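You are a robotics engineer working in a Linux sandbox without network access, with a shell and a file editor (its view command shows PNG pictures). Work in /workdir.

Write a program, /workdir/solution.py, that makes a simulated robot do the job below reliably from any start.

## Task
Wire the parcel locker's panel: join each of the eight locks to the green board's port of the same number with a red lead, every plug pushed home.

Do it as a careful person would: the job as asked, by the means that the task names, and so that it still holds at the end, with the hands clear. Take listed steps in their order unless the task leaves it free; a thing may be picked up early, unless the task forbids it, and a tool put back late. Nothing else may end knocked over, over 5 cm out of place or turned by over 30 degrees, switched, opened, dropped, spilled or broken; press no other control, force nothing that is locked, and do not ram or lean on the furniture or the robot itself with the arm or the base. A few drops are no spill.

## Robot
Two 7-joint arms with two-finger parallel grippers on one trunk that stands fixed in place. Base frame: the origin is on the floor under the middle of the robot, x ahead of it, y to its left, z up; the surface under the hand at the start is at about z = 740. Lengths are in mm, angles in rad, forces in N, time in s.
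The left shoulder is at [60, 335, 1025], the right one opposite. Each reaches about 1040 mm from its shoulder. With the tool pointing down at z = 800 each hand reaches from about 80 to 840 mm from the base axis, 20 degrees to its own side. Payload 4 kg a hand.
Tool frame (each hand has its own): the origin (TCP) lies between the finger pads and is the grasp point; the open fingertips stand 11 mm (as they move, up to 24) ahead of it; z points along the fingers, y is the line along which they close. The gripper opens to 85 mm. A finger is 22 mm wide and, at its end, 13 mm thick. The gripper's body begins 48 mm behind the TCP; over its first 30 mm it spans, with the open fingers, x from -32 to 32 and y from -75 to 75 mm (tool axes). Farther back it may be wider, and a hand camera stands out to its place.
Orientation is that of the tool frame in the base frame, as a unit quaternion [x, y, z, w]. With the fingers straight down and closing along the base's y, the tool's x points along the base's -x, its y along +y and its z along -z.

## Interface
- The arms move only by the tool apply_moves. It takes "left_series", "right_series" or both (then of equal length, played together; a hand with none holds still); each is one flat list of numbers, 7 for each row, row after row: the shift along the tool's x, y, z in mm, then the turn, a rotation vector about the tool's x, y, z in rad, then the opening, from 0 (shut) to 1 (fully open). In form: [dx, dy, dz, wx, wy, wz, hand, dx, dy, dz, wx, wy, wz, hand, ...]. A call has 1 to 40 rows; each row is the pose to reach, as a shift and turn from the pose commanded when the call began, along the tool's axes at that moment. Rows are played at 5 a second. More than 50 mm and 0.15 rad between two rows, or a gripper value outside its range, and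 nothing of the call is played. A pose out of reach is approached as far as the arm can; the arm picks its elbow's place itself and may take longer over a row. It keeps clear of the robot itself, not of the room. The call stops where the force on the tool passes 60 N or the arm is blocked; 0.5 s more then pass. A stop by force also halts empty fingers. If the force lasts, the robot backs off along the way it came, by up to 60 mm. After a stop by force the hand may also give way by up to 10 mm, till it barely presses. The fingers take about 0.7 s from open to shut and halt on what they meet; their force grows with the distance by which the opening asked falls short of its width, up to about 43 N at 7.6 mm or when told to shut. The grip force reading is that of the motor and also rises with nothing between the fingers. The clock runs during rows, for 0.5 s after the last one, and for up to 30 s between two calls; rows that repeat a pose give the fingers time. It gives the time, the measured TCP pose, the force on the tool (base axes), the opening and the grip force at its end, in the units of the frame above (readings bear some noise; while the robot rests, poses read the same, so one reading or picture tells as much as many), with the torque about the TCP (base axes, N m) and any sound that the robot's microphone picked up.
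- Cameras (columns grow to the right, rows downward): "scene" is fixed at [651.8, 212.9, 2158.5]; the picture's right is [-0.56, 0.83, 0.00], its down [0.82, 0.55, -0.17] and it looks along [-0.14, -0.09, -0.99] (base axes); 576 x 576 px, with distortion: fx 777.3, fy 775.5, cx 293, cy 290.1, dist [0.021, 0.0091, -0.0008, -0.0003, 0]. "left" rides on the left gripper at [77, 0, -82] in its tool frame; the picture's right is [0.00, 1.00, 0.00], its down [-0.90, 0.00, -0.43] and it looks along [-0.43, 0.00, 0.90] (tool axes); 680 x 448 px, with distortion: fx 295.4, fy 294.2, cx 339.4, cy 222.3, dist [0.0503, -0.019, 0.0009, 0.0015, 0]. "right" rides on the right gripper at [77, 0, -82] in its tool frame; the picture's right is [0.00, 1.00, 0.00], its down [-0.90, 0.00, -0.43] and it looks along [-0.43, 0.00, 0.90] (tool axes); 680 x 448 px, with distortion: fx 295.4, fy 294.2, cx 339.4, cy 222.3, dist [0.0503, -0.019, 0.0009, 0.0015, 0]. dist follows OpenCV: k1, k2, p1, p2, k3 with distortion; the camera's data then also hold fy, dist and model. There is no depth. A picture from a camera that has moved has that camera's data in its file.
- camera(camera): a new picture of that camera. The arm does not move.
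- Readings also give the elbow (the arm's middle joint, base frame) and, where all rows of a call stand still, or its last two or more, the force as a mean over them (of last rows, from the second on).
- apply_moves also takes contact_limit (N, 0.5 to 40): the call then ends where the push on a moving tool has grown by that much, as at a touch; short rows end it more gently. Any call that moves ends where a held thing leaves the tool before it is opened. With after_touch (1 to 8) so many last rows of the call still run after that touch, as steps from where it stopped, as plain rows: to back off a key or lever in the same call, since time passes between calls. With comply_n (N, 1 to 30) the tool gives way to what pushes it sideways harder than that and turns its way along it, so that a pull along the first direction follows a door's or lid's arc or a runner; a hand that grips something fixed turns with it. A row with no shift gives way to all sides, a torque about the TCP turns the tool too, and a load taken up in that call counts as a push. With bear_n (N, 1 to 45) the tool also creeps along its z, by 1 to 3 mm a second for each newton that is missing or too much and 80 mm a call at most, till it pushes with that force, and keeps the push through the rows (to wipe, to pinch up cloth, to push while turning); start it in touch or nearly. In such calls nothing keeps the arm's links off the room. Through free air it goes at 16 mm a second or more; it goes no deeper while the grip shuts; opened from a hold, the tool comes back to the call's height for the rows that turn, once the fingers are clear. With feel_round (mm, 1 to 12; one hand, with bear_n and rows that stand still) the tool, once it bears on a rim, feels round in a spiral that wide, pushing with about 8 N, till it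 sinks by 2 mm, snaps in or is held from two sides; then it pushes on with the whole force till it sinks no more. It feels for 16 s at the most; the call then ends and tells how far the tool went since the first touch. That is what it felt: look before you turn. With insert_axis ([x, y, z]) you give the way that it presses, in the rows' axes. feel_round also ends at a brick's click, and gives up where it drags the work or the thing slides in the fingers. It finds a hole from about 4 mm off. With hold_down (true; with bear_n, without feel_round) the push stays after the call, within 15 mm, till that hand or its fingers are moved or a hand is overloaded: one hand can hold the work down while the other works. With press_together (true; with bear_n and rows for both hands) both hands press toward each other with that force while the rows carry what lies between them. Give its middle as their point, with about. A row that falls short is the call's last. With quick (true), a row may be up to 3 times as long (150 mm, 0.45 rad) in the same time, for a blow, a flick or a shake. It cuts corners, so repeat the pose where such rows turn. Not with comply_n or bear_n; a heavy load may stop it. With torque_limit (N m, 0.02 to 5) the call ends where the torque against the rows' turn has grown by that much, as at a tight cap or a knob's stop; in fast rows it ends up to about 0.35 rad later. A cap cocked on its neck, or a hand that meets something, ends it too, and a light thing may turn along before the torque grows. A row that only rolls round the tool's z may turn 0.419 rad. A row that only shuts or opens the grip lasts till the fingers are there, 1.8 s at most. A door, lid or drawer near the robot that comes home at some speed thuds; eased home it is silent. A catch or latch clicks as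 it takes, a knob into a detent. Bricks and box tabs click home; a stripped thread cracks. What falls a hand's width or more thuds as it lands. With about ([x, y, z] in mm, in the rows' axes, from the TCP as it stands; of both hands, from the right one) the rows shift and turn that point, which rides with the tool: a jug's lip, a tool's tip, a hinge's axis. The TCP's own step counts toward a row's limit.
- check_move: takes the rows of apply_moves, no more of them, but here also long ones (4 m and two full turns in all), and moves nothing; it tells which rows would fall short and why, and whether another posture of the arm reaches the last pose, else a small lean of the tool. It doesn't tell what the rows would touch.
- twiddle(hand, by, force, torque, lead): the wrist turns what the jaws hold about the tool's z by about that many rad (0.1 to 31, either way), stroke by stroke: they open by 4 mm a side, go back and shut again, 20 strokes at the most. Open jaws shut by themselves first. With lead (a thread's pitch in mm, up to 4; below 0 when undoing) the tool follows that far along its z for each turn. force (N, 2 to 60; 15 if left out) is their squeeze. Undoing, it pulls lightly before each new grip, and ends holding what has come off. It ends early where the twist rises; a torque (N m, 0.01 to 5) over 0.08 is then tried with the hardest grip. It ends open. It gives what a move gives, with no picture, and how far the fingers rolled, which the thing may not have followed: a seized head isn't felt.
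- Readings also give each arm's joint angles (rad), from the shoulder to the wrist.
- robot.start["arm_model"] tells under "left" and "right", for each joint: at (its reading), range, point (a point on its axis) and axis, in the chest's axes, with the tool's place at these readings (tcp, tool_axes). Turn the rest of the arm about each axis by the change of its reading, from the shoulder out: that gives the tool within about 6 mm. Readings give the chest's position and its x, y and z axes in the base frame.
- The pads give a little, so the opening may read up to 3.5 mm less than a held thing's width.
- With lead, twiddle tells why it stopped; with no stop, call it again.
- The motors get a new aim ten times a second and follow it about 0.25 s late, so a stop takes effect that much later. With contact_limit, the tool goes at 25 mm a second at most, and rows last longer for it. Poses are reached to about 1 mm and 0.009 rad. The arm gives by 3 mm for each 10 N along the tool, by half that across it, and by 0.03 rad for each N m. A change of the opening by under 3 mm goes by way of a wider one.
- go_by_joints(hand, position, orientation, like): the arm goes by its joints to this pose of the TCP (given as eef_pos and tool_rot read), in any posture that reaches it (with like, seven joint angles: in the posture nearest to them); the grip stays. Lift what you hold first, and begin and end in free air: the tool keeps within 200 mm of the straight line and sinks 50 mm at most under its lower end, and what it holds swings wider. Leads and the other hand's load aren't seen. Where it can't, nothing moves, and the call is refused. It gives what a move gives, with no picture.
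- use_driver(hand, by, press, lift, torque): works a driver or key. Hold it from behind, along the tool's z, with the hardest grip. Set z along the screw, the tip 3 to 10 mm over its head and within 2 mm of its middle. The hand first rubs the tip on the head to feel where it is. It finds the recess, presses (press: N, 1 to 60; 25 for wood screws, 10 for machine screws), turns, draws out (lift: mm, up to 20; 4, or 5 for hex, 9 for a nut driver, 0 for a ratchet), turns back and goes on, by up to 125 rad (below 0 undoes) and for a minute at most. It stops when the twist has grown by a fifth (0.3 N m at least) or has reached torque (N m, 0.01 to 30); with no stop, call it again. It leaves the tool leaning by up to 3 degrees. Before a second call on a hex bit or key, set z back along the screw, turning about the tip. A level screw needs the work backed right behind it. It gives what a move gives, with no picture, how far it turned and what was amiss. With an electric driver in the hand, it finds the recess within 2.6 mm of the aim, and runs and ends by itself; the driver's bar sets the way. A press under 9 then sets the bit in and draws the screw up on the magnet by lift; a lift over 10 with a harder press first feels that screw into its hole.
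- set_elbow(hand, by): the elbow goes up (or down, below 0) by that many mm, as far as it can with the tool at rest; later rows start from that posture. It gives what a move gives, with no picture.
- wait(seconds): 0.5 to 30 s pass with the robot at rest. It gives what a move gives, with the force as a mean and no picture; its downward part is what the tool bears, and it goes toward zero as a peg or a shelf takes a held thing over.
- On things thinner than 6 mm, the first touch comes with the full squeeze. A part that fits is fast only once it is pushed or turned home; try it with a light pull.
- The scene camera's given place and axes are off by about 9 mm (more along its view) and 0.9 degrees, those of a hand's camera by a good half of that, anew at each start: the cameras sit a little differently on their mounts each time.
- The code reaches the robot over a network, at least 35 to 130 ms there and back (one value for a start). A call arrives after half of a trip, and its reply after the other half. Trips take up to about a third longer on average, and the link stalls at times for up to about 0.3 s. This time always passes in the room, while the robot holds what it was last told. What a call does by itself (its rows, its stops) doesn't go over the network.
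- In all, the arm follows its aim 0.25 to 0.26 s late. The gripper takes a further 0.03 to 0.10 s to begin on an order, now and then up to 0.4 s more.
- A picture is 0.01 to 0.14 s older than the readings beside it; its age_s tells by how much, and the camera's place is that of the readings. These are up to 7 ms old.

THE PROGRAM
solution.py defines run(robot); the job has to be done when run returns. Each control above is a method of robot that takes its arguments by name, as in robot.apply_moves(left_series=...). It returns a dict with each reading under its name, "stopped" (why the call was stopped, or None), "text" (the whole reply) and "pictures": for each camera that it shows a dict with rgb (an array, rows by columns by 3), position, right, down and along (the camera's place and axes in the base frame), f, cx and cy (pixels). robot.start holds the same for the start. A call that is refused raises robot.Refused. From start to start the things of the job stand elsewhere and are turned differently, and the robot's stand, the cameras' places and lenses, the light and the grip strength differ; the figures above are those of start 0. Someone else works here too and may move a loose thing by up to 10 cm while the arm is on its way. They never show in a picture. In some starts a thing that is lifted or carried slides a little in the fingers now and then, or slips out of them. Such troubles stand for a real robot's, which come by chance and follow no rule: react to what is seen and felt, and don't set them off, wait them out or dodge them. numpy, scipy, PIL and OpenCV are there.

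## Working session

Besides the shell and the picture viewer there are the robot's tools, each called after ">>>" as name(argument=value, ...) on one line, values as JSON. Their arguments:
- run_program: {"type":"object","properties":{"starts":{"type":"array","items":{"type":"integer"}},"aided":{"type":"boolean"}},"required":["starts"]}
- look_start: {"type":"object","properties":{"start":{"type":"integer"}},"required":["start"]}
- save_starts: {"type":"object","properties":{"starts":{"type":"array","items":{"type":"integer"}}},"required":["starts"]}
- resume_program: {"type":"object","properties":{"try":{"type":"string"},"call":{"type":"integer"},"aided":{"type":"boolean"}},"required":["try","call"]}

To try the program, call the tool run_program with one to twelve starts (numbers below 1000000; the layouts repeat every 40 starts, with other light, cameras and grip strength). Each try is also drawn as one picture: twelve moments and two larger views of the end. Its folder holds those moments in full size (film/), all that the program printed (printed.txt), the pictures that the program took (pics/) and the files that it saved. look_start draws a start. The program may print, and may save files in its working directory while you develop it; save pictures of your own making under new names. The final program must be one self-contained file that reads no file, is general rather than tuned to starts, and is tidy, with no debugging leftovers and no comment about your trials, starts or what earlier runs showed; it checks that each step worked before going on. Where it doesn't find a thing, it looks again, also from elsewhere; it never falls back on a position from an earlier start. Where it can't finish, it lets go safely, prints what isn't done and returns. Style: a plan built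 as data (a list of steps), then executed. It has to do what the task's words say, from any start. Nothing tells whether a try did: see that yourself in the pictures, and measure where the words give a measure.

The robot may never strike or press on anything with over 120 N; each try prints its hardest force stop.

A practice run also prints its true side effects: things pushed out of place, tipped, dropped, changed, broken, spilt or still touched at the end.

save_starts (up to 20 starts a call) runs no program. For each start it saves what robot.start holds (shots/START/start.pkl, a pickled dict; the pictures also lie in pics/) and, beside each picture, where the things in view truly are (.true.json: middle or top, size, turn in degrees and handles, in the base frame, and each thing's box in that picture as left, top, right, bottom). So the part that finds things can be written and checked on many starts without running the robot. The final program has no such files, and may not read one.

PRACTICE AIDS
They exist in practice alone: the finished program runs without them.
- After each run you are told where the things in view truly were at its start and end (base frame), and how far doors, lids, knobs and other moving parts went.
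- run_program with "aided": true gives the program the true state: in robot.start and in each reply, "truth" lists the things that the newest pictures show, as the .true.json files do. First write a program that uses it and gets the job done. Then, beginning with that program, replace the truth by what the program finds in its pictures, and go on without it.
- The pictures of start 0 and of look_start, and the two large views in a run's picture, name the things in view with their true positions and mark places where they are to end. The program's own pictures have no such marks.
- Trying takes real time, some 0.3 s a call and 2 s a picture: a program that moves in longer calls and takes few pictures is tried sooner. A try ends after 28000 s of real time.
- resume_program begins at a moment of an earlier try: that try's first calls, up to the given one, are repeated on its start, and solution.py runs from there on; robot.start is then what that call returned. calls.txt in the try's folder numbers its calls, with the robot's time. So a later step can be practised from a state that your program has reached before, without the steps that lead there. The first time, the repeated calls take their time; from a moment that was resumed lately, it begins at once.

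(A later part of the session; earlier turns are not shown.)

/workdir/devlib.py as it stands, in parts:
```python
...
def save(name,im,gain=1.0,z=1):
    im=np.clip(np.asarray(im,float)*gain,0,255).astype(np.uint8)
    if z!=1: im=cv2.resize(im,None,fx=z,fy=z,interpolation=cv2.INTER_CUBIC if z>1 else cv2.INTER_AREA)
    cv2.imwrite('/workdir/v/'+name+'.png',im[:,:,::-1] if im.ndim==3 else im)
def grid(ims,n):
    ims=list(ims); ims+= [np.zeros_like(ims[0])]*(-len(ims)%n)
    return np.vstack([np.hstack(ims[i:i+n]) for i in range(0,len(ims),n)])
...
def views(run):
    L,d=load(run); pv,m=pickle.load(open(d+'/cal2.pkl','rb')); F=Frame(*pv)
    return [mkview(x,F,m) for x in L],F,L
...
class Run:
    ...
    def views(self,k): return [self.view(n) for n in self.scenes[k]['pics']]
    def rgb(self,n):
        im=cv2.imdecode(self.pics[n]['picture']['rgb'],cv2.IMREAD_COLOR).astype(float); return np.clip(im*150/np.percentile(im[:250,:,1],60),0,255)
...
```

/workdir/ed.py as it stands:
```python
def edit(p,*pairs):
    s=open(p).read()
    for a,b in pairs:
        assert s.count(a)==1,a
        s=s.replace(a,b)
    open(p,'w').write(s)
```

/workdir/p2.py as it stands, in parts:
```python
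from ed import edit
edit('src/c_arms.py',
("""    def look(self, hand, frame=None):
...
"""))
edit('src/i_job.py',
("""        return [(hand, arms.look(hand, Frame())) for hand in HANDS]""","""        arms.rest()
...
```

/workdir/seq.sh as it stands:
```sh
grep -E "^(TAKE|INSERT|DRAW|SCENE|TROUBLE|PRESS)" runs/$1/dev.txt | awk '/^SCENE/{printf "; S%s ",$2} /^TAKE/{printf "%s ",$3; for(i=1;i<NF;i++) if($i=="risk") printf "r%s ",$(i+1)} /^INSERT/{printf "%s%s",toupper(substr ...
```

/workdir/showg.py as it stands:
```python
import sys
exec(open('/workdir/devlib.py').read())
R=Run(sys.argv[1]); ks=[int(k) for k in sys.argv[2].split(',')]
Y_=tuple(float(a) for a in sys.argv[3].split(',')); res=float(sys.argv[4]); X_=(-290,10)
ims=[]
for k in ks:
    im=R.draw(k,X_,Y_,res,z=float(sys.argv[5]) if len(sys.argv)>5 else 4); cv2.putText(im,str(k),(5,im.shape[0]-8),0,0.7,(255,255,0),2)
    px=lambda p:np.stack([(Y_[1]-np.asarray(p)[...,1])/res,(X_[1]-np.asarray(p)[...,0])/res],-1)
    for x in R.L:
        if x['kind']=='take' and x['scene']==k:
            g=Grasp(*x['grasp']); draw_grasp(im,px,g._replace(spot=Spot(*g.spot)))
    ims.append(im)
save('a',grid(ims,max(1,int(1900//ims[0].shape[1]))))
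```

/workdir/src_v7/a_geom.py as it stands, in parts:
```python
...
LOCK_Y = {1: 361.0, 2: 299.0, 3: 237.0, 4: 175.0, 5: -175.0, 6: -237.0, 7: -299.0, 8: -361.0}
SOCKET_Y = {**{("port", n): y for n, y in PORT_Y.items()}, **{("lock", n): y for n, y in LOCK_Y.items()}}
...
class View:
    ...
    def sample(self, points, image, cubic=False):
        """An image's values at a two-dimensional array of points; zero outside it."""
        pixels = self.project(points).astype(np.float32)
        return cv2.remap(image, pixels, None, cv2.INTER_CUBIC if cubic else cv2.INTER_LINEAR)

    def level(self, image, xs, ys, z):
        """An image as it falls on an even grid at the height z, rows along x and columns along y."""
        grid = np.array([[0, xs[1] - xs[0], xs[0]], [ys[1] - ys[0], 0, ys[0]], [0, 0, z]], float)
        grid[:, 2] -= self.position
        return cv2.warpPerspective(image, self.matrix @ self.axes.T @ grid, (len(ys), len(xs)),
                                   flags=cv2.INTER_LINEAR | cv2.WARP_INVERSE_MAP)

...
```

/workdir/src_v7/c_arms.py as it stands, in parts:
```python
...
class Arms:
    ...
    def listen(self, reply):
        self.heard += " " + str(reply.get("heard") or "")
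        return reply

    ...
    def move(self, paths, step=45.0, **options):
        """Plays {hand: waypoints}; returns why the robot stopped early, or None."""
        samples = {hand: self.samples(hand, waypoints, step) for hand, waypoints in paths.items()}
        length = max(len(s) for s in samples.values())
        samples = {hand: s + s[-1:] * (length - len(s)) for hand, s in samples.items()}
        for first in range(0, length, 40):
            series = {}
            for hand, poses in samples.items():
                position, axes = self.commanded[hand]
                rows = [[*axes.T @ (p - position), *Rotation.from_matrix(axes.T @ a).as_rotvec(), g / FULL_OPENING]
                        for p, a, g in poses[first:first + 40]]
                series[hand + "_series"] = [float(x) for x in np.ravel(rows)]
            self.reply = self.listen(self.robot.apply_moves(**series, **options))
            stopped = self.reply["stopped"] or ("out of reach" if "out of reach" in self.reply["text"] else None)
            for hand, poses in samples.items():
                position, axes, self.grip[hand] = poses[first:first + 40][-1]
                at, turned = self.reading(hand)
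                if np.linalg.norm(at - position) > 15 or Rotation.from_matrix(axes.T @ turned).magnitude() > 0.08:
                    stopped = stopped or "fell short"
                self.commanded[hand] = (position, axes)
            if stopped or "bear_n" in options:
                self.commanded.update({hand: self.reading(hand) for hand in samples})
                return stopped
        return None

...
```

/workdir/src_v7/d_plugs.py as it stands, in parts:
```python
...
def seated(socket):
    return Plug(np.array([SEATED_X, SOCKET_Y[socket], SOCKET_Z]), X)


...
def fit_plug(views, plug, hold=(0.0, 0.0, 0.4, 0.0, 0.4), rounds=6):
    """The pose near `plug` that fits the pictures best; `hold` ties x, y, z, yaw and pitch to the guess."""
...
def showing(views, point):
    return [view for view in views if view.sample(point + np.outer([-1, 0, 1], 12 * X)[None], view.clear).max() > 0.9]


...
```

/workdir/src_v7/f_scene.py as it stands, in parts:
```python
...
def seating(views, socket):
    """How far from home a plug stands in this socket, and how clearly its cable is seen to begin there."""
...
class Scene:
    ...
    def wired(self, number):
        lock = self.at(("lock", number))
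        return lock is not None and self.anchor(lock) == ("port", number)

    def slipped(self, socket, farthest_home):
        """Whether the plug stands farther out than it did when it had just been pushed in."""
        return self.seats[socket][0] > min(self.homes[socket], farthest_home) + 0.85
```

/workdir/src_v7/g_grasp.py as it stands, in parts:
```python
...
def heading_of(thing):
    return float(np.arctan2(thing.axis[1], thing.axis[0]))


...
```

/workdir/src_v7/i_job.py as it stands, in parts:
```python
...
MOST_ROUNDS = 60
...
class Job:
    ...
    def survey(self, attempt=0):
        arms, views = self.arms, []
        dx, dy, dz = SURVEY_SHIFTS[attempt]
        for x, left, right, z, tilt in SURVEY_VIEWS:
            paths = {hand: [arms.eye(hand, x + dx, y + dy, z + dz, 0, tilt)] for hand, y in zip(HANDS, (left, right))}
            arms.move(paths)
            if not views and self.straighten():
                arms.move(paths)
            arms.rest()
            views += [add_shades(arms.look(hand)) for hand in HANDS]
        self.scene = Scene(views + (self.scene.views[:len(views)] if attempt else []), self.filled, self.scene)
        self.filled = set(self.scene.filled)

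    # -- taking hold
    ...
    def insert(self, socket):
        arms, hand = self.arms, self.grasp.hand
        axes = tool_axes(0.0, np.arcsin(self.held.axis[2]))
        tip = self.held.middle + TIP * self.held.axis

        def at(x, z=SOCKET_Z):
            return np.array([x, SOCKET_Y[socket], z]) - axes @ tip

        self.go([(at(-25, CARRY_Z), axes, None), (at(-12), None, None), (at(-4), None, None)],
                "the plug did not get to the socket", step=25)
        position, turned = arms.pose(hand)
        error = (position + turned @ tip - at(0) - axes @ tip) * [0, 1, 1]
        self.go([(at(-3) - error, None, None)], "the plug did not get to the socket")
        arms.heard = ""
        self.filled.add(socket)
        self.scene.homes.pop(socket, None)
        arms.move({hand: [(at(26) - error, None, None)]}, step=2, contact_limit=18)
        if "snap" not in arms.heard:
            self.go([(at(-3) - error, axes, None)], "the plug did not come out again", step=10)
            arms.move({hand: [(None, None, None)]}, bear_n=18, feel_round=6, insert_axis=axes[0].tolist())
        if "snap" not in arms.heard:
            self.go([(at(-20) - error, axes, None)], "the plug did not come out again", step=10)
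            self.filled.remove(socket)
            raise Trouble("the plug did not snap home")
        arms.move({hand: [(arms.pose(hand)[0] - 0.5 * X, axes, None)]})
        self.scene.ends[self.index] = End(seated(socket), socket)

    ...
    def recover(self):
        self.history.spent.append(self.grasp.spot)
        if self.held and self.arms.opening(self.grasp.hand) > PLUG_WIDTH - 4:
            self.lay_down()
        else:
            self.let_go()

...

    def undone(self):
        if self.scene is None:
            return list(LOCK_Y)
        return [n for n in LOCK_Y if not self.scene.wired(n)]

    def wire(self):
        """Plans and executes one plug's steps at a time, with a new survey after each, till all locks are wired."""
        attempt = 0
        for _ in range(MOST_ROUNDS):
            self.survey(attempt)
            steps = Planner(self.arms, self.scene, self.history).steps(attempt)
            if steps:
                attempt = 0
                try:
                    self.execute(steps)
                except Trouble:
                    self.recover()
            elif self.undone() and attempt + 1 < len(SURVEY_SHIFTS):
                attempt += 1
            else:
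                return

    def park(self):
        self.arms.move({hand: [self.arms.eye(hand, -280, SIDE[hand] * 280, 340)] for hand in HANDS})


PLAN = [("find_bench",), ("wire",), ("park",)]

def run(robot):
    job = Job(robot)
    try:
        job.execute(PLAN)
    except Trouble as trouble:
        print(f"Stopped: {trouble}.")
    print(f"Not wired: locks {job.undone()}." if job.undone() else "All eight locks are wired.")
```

View /workdir/v/a.png

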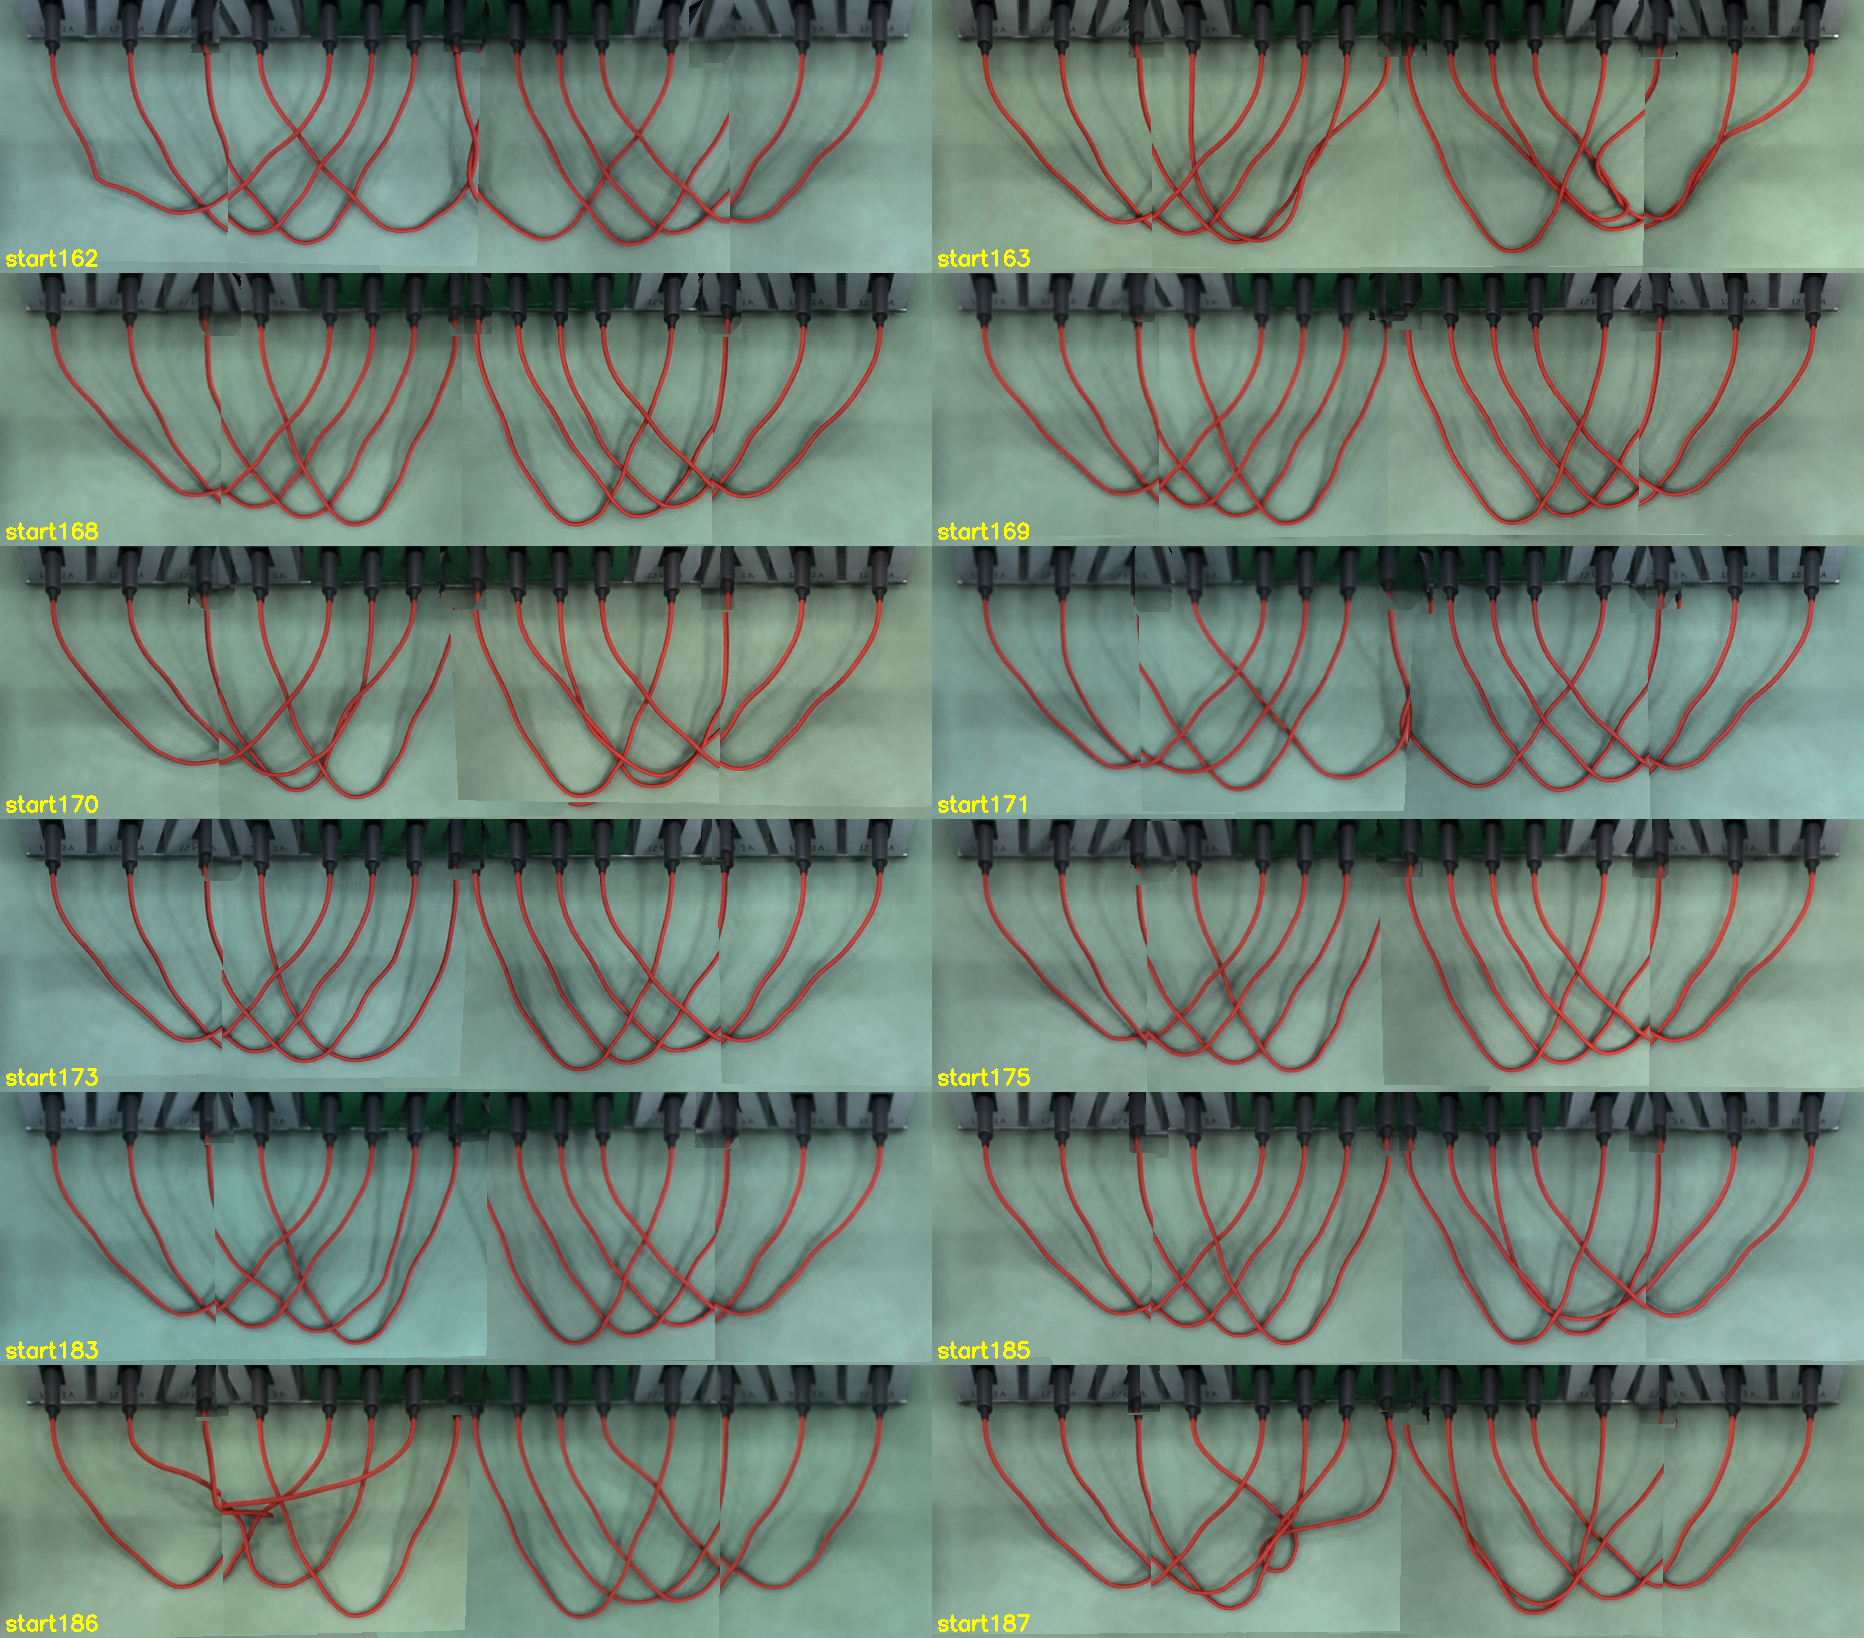

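```bash
cd /workdir; sh seq.sh 024_start186; python3 showg.py 024_start186 0,6,7,8,9,17,18,19,21,22,23,24 -80,420 1.06
```

```text
; S0 11 r0.0 P6; S1 5 r0.0 P2; S2 6 r0.0 L2; S3 4 r0.0 P7; S4 15 r0.0 L8; S5 15 r0.3 L6; S6 12 r1.6 P8; S7 8 r0.0 L1; S8 14 r0.0 draw; S9 11 r0.0 draw; S10 14 r14.8 !; S11 13 r12.7 !; S12 10 r9.0 !; S13 10 r0.4 draw; S14 8 r0.0 draw; S15 10 r9.0 L7; S16 15 r1.6 L5; S17 10 r0.0 draw; S18 15 r0.0 P1; S19 15 r1.6 L4; S20 15 r0.0 P4; S21 15 r0.0 P5; S22 15 r0.1 P3; S23 15 r0.0 L3; S24 
```

View /workdir/v/a.png

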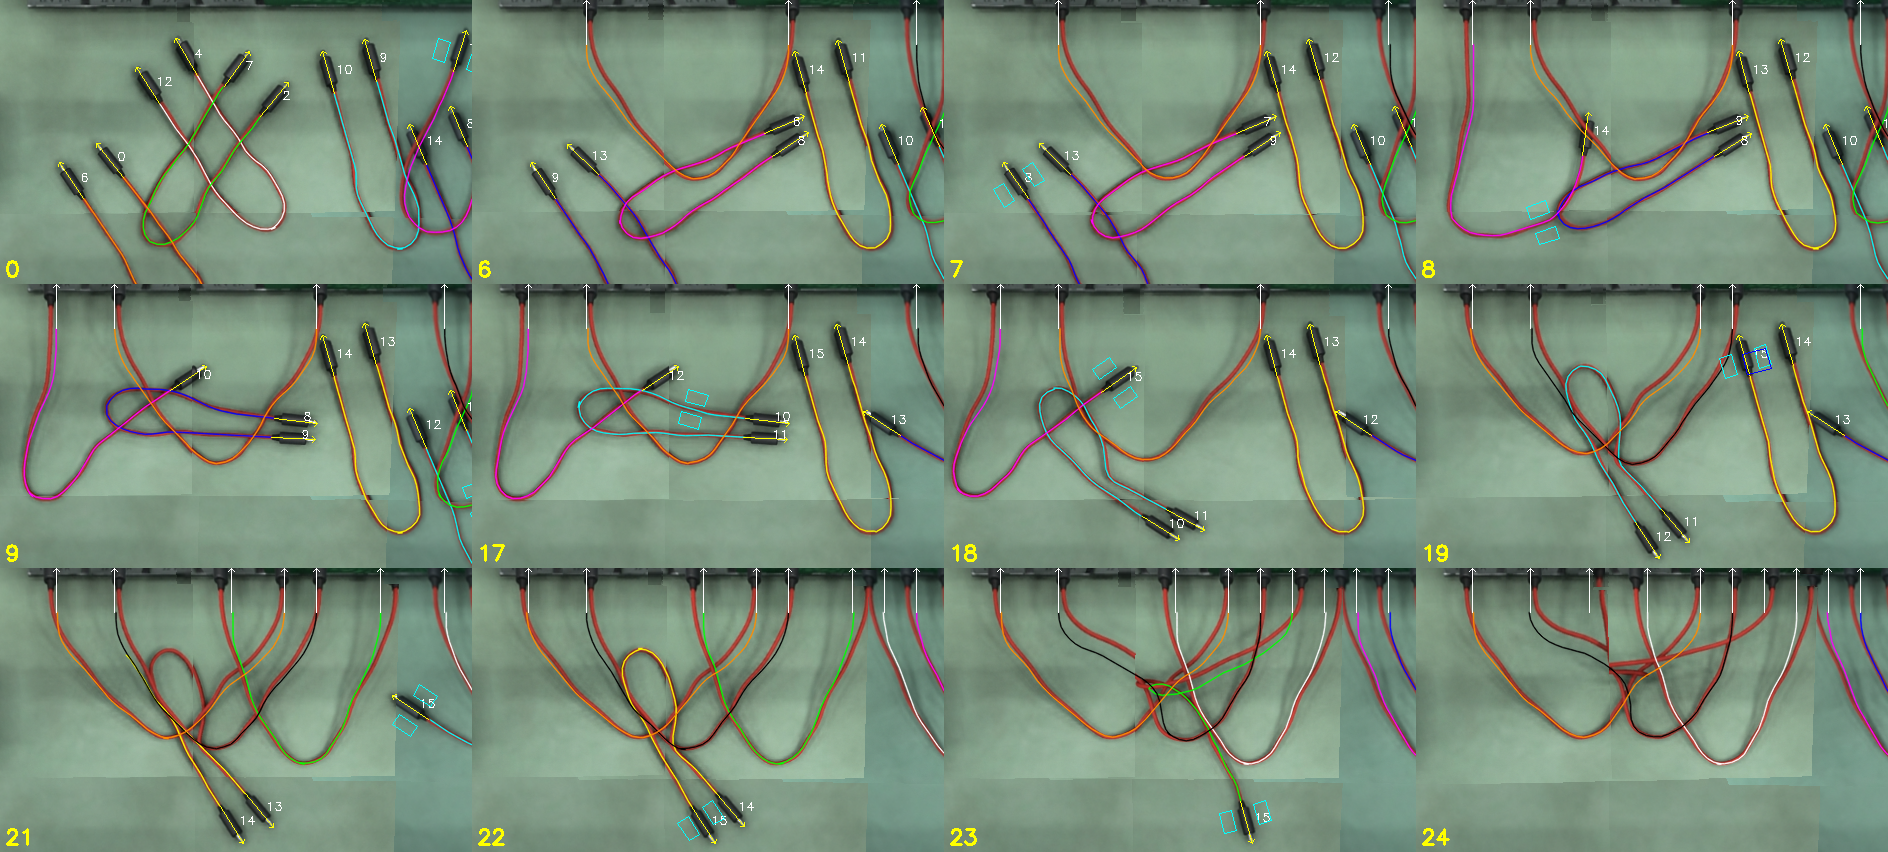

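```bash
cd /workdir; cat > t59.py <<'EOF'
from devlib import *
ims=[]
for run,socks in (('024_start186',[('lock',3),('lock',2),('port',3)]),('023_start178',[('lock',2),('port',2),('lock',1)])):
    R=Run(run); V=R.views(len(R.scenes)-1)
    for so in socks:
        p=seated(so); q=fit_plug(showing(V,p.middle),p)
        print(run,so,'offset',(q.middle-p.middle).round(1),'yaw %.1f pitch %.1f'%(np.degrees(heading_of(q)),np.degrees(np.arcsin(q.axis[2]))),'out %.1f'%seating(V,so)[0])
        v=min((v for v in V if v.sample(np.array([[p.middle,p.middle+[-30,0,0]]]),v.clear).min()>0.99),key=lambda v:np.linalg.norm(v.position-p.middle))
        xs=np.arange(15,-85,-0.25); ys=SOCKET_Y[so]+np.arange(45,-45,-0.25)
        im=np.ascontiguousarray(np.clip(v.level(v.rgb,xs,ys,36)*150/np.median(v.rgb[...,1]),0,255).astype(np.uint8)); im[::6,180]=(255,255,0); ims.append(im)
save('a',grid(ims,3))
EOF
python3 t59.py
```

```text
024_start186 ('lock', 3) offset [ 2.  -0.2 -0. ] yaw -0.1 pitch -0.1 out -0.8
024_start186 ('lock', 2) offset [ 1.6 -0.2  0.1] yaw 0.1 pitch -0.5 out -0.9
024_start186 ('port', 3) offset [1.2 0.2 1. ] yaw -1.2 pitch -1.6 out -1.1
023_start178 ('lock', 2) offset [ 1.4 -2.1  0.7] yaw 7.8 pitch 0.3 out -1.1
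023_start178 ('port', 2) offset [0.9 1.1 0.6] yaw -4.0 pitch -1.1 out -0.6
023_start178 ('lock', 1) offset [ 2.6 -0.3  0.6] yaw -0.3 pitch 2.9 out -1.1
```

```bash
cd /workdir; ls runs/024_start186 runs/024_start186/film; ls runs/024_start186/pics | tail -5; cat src/d_plugs.py
```

```text
runs/024_start186:
calls.txt
dev.txt
film
film.png
log00.pkl
log01.pkl
log02.pkl
log03.pkl
log04.pkl
pics
printed.txt
solution.py

runs/024_start186/film:
00_0s.png
01_53s.png
02_94s.png
03_140s.png
04_206s.png
05_288s.png
06_358s.png
07_504s.png
08_699s.png
09_866s.png
10_1013s.png
11_1152s.png
790_right.png
793_left.json
793_left.png
794_right.json
794_right.png


# ---------------------------------------------------------------- finding plugs

Plug = namedtuple("Plug", "middle axis")
CELL = 2.0
GRID_X, GRID_Y = np.arange(-440.0, 1.0, CELL), np.arange(-560.0, 561.0, CELL)
SEATED_X, TABLE_EDGE_X = -14.0, -345.0
OUTLINE_S, OUTLINE_T = np.meshgrid(np.arange(-33.0, 30.0, 0.9), np.arange(-9.9, 10.0, 0.9))


def seated(socket):
    return Plug(np.array([SEATED_X, SOCKET_Y[socket], SOCKET_Z]), X)


def add_shades(view):
    """Gives the view `shades`: how red and how grey each pixel is against the green mat, and whether it is seen."""
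    rgb = view.rgb + 4
    values = view.sample(box_corners(np.arange(-290, -15, 6), np.arange(-420, 421, 6), [0])[None],
                         np.dstack([rgb, view.clear]))[0]
    values = values[values[:, 3] > 0.99, :3]
    if len(values) == 0:
        values = rgb.reshape(-1, 3)
    rgb = rgb / np.median(values[values[:, 1] >= np.median(values[:, 1])], 0).astype(np.float32)
    red = np.clip((rgb[..., 0] - 1.3 * rgb[..., 1] - 0.06) / 0.6, 0, 1)
    soft = cv2.GaussianBlur(rgb, (0, 0), 0.6)
    grey = np.clip((np.log(soft[..., 2] / soft[..., 1]) - 0.035) / 0.07, 0, 1) * np.clip(1 - 2 * red, 0, 1)
    view.shades = (np.dstack([red, grey, np.ones_like(red)]) * view.clear[..., None]).astype(np.float32)
    return view


def facing(view, plug):
    """A grid on the plane through the plug's axis that faces the camera, and the slant of the view to it."""
    ray = unit(plug.middle - view.position)
    along = float(np.clip(ray @ plug.axis, -0.9, 0.9))
    across = unit(np.cross(ray, plug.axis))
    points = plug.middle + OUTLINE_S[..., None] * plug.axis + OUTLINE_T[..., None] * across
    return points, abs(along) / np.sqrt(1 - along ** 2)


def outline(slant):
    """How a plug and the start of its cable cover that grid, and how far each place is outside the plug."""
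    s, t = OUTLINE_S, abs(OUTLINE_T)

    def outside(first, last, radius):
        bulge = slant * np.sqrt(np.maximum(radius ** 2 - t ** 2, 0))
        return np.maximum(t - radius, np.maximum(first - bulge - s, s - last - bulge) / np.hypot(1, slant))

    gap = np.minimum.reduce([outside(-BODY, BODY, 5.9), outside(TAIL, -BODY, 2.9), outside(BODY, TIP - 1.5, 2.4)])
    body = np.clip(0.5 - gap / 2.0, 0, 1)
    return body, np.clip(0.5 - (t - 2.0) / 2.0, 0, 1) * (s < -BODY) * (1 - body), gap


def plug_misses(views, plug, models):
    """How the pictures differ from a plug at this pose. Red in front of the plug hides it and counts little."""
    out = []
    for view, (body, cable, gap) in zip(views, models):
        red, grey, seen = np.moveaxis(view.sample(facing(view, plug)[0], view.shades), -1, 0)
        sharp = min(1.0, 230 / np.linalg.norm(plug.middle - view.position)) ** 2
        out.append(sharp * (grey - body * (seen - 0.9 * np.minimum(2 * red, seen))) * (gap < 3.5))
        out.append(sharp * 0.7 * (red - seen) * cable * (OUTLINE_S > -30))
    return np.ravel(out)


def fit_plug(views, plug, hold=(0.0, 0.0, 0.4, 0.0, 0.4), rounds=6):
    """The pose near `plug` that fits the pictures best; `hold` ties x, y, z, yaw and pitch to the guess."""
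    def pose(x):
        return Plug(x[:3], direction(x[3], x[4]))

    steps, hold = np.array([0.5, 0.5, 0.5, 0.025, 0.025]), np.array(hold)
    first = np.r_[plug.middle, np.arctan2(plug.axis[1], plug.axis[0]), np.arcsin(plug.axis[2])]
    x = first
    for _ in range(rounds):
        models = [outline(facing(view, pose(x))[1]) for view in views]
        misses = plug_misses(views, pose(x), models)
        slopes = np.stack([plug_misses(views, pose(x + d), models) - plug_misses(views, pose(x - d), models)
                           for d in np.diag(steps)], 1) / 2
        change = np.linalg.solve(slopes.T @ slopes + np.diag(hold + 0.3), slopes.T @ misses + hold * (x - first) / steps)
        x = x - steps * np.clip(1.4 * change, -4, 4)
        if abs(change).max() < 0.15:
            break
    return pose(x)


def plug_score(views, plug):
    """Near 1 where every picture that sees the place shows a plug there, with its red cable behind it."""
    parts, weights = [], []
    for view in views:
        points, slant = facing(view, plug)
        body, cable, gap = outline(slant)
        red, grey, seen = np.moveaxis(view.sample(points, view.shades), -1, 0)
        core, rim, start = gap < -1.0, (gap > 1.5) & (gap < 4) & (OUTLINE_S > TAIL), cable > 0.7
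        weight = np.mean((seen - 0.9 * np.minimum(2 * red, seen))[core])
        if weight > 0.15:
            filled = grey[core].mean() / weight
            rooted = (red[start].sum() + 0.5 * (1 - seen[start]).sum()) / max(start.sum(), 1)
            parts.append(filled * (0.3 + 0.7 * min(1.0, 1.5 * rooted)) - 0.6 * grey[rim].mean())
            weights.append(weight)
    return np.dot(parts, weights) / (np.sum(weights) + 0.15) if parts else 0.0


def showing(views, point):
    return [view for view in views if view.sample(point + np.outer([-1, 0, 1], 12 * X)[None], view.clear).max() > 0.9]


def crossed(view, plug):
    """Whether a cable lies between the camera and this plug."""
    points = plug.middle + np.arange(-BODY, TIP - 3)[:, None] * plug.axis
    rgb = view.sample(points[None], cv2.GaussianBlur(view.rgb, (0, 0), 1.5))[0] + 6
    redness = rgb[:, 0] / rgb[:, 1]
    return redness.max() > 1.3 * min(np.percentile(redness, 20), 1.2)


def covered(view, plugs):
    """The pixels that these plugs cover."""
    mask = np.zeros(view.clear.shape, np.uint8)
    for plug in plugs:
        points, slant = facing(view, plug)
        cv2.fillConvexPoly(mask, cv2.convexHull(view.project(points[outline(slant)[2] < 0.3]).round().astype(np.int32)), 1)
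    return mask


def blot_out(view, plugs):
    """Marks the pixels of known plugs as hardly seen, so that they explain no other plug."""
    red, grey, seen = np.moveaxis(view.shades, -1, 0)
    mask = covered(view, plugs) > 0
    view.shades = np.dstack([red, grey * ~mask, np.where(mask, np.minimum(seen, 0.3 + red), seen)])


def plug_guesses(views, z):
    """[(score, plug)] where the pictures, laid on the level z, look like a level plug."""
    red, grey, seen = np.moveaxis(sum(view.level(view.shades, GRID_X, GRID_Y, z) for view in views), -1, 0)
    filled = grey / (seen - 0.7 * red + 0.15)
    red, grey = red / (seen + 0.15), grey / (seen + 0.15)
    places = np.argwhere((cv2.blur(filled, (5, 5)) > 0.4) & (cv2.blur(grey, (21, 21)) < 0.6)
                         & (cv2.blur(red, (35, 35)) > 0.004) & (GRID_X[:, None] > TABLE_EDGE_X))
    if len(places) == 0:
        return []
    yaws = np.arange(0, 2 * np.pi, np.pi / 18)

    def mean(image, along, across):
        spots = box_corners(along, across, [0])
        shifts = (Rotation.from_euler("z", yaws[:, None]).as_matrix() @ spots.T)[:, :2] / CELL
        cells = places[:, None, :, None] + shifts.round().astype(int)
        return image[cells[:, :, 0].clip(0, len(GRID_X) - 1), cells[:, :, 1].clip(0, len(GRID_Y) - 1)].mean(-1)

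    flanks = [mean(grey, [-16, -8, 0, 8, 16], [side]) for side in (-9, 9)]
    score = (0.6 * mean(filled, [-12, -6, 0, 6, 12], [-3.5, 0, 3.5]) + 0.15 * mean(filled, [-19, -16, 17, 20], [0])
             + 0.3 * mean(red, [-25, -28, -31], [0]) - 0.3 * np.minimum(*flanks) - 0.15 * np.maximum(*flanks)
             - 0.15 * mean(grey, [-19, 19], [-6, 6]))
    guesses = []
    for k in np.argsort(-score.max(1)):
        middle = np.array([GRID_X[places[k, 0]], GRID_Y[places[k, 1]], z])
        if score[k].max() < 0.42 or len(guesses) > 40:
            break
        if all(np.linalg.norm(middle - other.middle) > 8 for _, other in guesses):
            guesses.append((score[k].max(), Plug(middle, direction(yaws[score[k].argmax()]))))
    return guesses


def find_plugs(views, filled):
    """The loose plugs, clearest first; `filled` names the sockets that hold one."""
    kept = [view.shades for view in views]
    for view in views:
        blot_out(view, [seated(socket) for socket in filled])
    found = []
    for levels, least in (((6,), 0.7), ((6, 11), 0.5), ((6, 11, 17, 24, 32, 40, 48), 0.45)):
        guesses = sorted((g for z in levels for g in plug_guesses(views, z)), key=lambda g: -g[0])
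        for _, guess in guesses[:40]:
            near = showing(views, guess.middle)
            if len(found) >= len(SOCKET_Y) - len(filled) or plug_score(near, guess) < least - 0.3:
                continue
            plug = fit_plug(near, guess)
            if plug.middle[2] > PLUG_RADIUS + 3:
                plug = fit_plug(near, plug)
            if (plug_score(near, plug) > least and plug.middle[2] > 2 and furniture_gap(plug.middle) > 1
                    and all(np.linalg.norm(plug.middle - other.middle) > 9 for other in found)):
                found.append(plug)
                for view in near:
                    blot_out(view, [plug])
        if len(found) >= len(SOCKET_Y) - len(filled):
            break
    for view, shades in zip(views, kept):
        view.shades = shades
    return found
```

```bash
cd /workdir; python3 - <<'EOF'
from ed import edit
edit('src/c_arms.py',('''            self.reply = self.listen(self.robot.apply_moves(**series, **options))
''','''            try:
                self.reply = self.listen(self.robot.apply_moves(**series, **options))
            except self.robot.Refused as refusal:
                return f"refused: {refusal}"
'''))
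edit('src/i_job.py',('''        self.filled = set(self.scene.filled)
''','''        for kind, number in sorted(self.filled - self.scene.filled):
            print(f"The plug has come out of {kind} {number}.")
        self.filled = set(self.scene.filled)
'''),
('''        self.filled.remove(socket)

    def draw''','''        self.filled.remove(socket)
        print(f"Took a wrong plug out of {socket[0]} {socket[1]}.")

    def draw'''),
('''    def undone(self):
        if self.scene is None:
            return list(LOCK_Y)
        return [n for n in LOCK_Y if not self.scene.wired(n)]
''','''    def undone(self):
        """The locks that the last survey did not show joined to their ports, with both plugs home."""
        scene = self.scene
        return [n for n in LOCK_Y if scene is None or not scene.wired(n)
                or scene.slipped(("lock", n), 2.0) or scene.slipped(("port", n), 2.0)]
'''),
('''        for _ in range(MOST_ROUNDS):
            self.survey(attempt)
            steps =''','''        for _ in range(MOST_ROUNDS):
            steps ='''),
('''                except Trouble:
                    self.recover()
''','''                except Trouble as trouble:
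                    print(f"Letting go to look again: {trouble}.")
                    self.recover()
'''),
('''            else:
                return

    def park''','''            else:
                return
            self.survey(attempt)

    def park'''),
('PLAN = [("find_bench",), ("wire",), ("park",)]','PLAN = [("find_bench",), ("survey",), ("wire",), ("park",)]'),
('''    print(f"Not wired: locks {job.undone()}." if job.undone() else "All eight locks are wired.")''',
 '''    print(f"Not done: locks {job.undone()}." if job.undone() else "All eight locks are wired.")'''))
EOF
cat src/*.py > /tmp/final.py; python3 -m pyflakes /tmp/final.py 2>&1 | head; python3 - <<'EOF'
import ast,re,collections
s=open('/tmp/final.py').read(); t=ast.parse(s)
names=collections.Counter(re.findall(r'[A-Za-z_][A-Za-z_0-9]*',s))
for n in ast.walk(t):
    if isinstance(n,(ast.FunctionDef,ast.ClassDef)) and names[n.name]<2: print('unused def',n.name)
    if isinstance(n,ast.Name) and isinstance(n.ctx,ast.Store) and names[n.id]<2: print('unused name',n.id)
    if isinstance(n,ast.FunctionDef):
        body=set(x.id for x in ast.walk(n) if isinstance(x,ast.Name) and isinstance(x.ctx,ast.Load))
        for a in n.args.args:
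            if a.arg not in body and a.arg!='self': print('unused arg',n.name,a.arg)
        for x in ast.walk(n):
            if isinstance(x,ast.Name) and isinstance(x.ctx,ast.Store) and x.id not in body and x.id!='_': print('unused local',n.name,x.id)
print(max(map(len,s.split('\n'))),len(s.split('\n')),sum(len(l)>128 for l in s.split('\n')))
EOF
grep -n "crossed\|def fit_plug\|rounds=" /tmp/final.py; sh build.sh
```

```text
python3.13: No module named pyflakes
unused local plug_score body
unused def run
134 1631 7
476:def fit_plug(views, plug, hold=(0.0, 0.0, 0.4, 0.0, 0.4), rounds=6):
517:def crossed(view, plug):
1499:        if crossed(arms.look(hand), Plug(position + axes @ self.held.middle, axes @ self.held.axis)):
built
```

```bash
cd /workdir; ls; ls src; wc -l src/*.py; cat build.sh; grep -n "body" src/d_plugs.py | head -30
```

```text
__pycache__
a.py
brief.sh
build.sh
data2.pkl
data2.py
dev.py
devlib.py
draws.pkl
ed.py
exp.py
geo.py
limA.pkl
limB.pkl
mont.py
o0.txt
o1.txt
o2.txt
odd.py
p.py
p1.py
p2.py
pics
pix.pkl
runs
seat.pkl
seatA.pkl
seatB.pkl
seq.sh
shots
show.py
showg.py
solution.py
src
src_old
src_v1
src_v2
src_v3
src_v4
src_v5
src_v6
src_v7
start0
t1.py
t10.py
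t11.py
t12.py
t13.py
t14.py
t15.py
t16.py
t17.py
t18.py
t19.py
t2.py
t20.py
t21.py
t22.py
t23.py
t24.py
t25.py
t26.py
t27.py
t28.py
t29.py
t3.py
t30.py
t31.py
t32.py
t33.py
t34.py
t35.py
t36.py
t37.py
t38.py
t39.py
t4.py
t40.py
t41.py
t42.py
t43.py
t44.py
t45.py
t46.py
t47.py
t48.py
t49.py
t5.py
t50.py
t51.py
t52.py
t53.py
t54.py
t55.py
t56.py
t57.py
t58.py
t59.py
t6.py
t7.py
t8.py
t9.py
tr
v
x_latch.py
x_off.py
x_resume.py
x_settle.py
x_yaw.py
a_geom.py
b_panel.py
c_arms.py
d_plugs.py
e_cables.py
f_scene.py
g_grasp.py
h_plan.py
i_job.py
  137 src/a_geom.py
  144 src/b_panel.py
  130 src/c_arms.py
  185 src/d_plugs.py
  124 src/e_cables.py
  162 src/f_scene.py
  229 src/g_grasp.py
  237 src/h_plan.py
  282 src/i_job.py
 1630 total
cd /workdir; cat src/*.py dev.py $1 > solution.py; python3 -m py_compile solution.py && echo built
50:    body = np.clip(0.5 - gap / 2.0, 0, 1)
51:    return body, np.clip(0.5 - (t - 2.0) / 2.0, 0, 1) * (s < -BODY) * (1 - body), gap
57:    for view, (body, cable, gap) in zip(views, models):
60:        out.append(sharp * (grey - body * (seen - 0.9 * np.minimum(2 * red, seen))) * (gap < 3.5))
90:        body, cable, gap = outline(slant)
```

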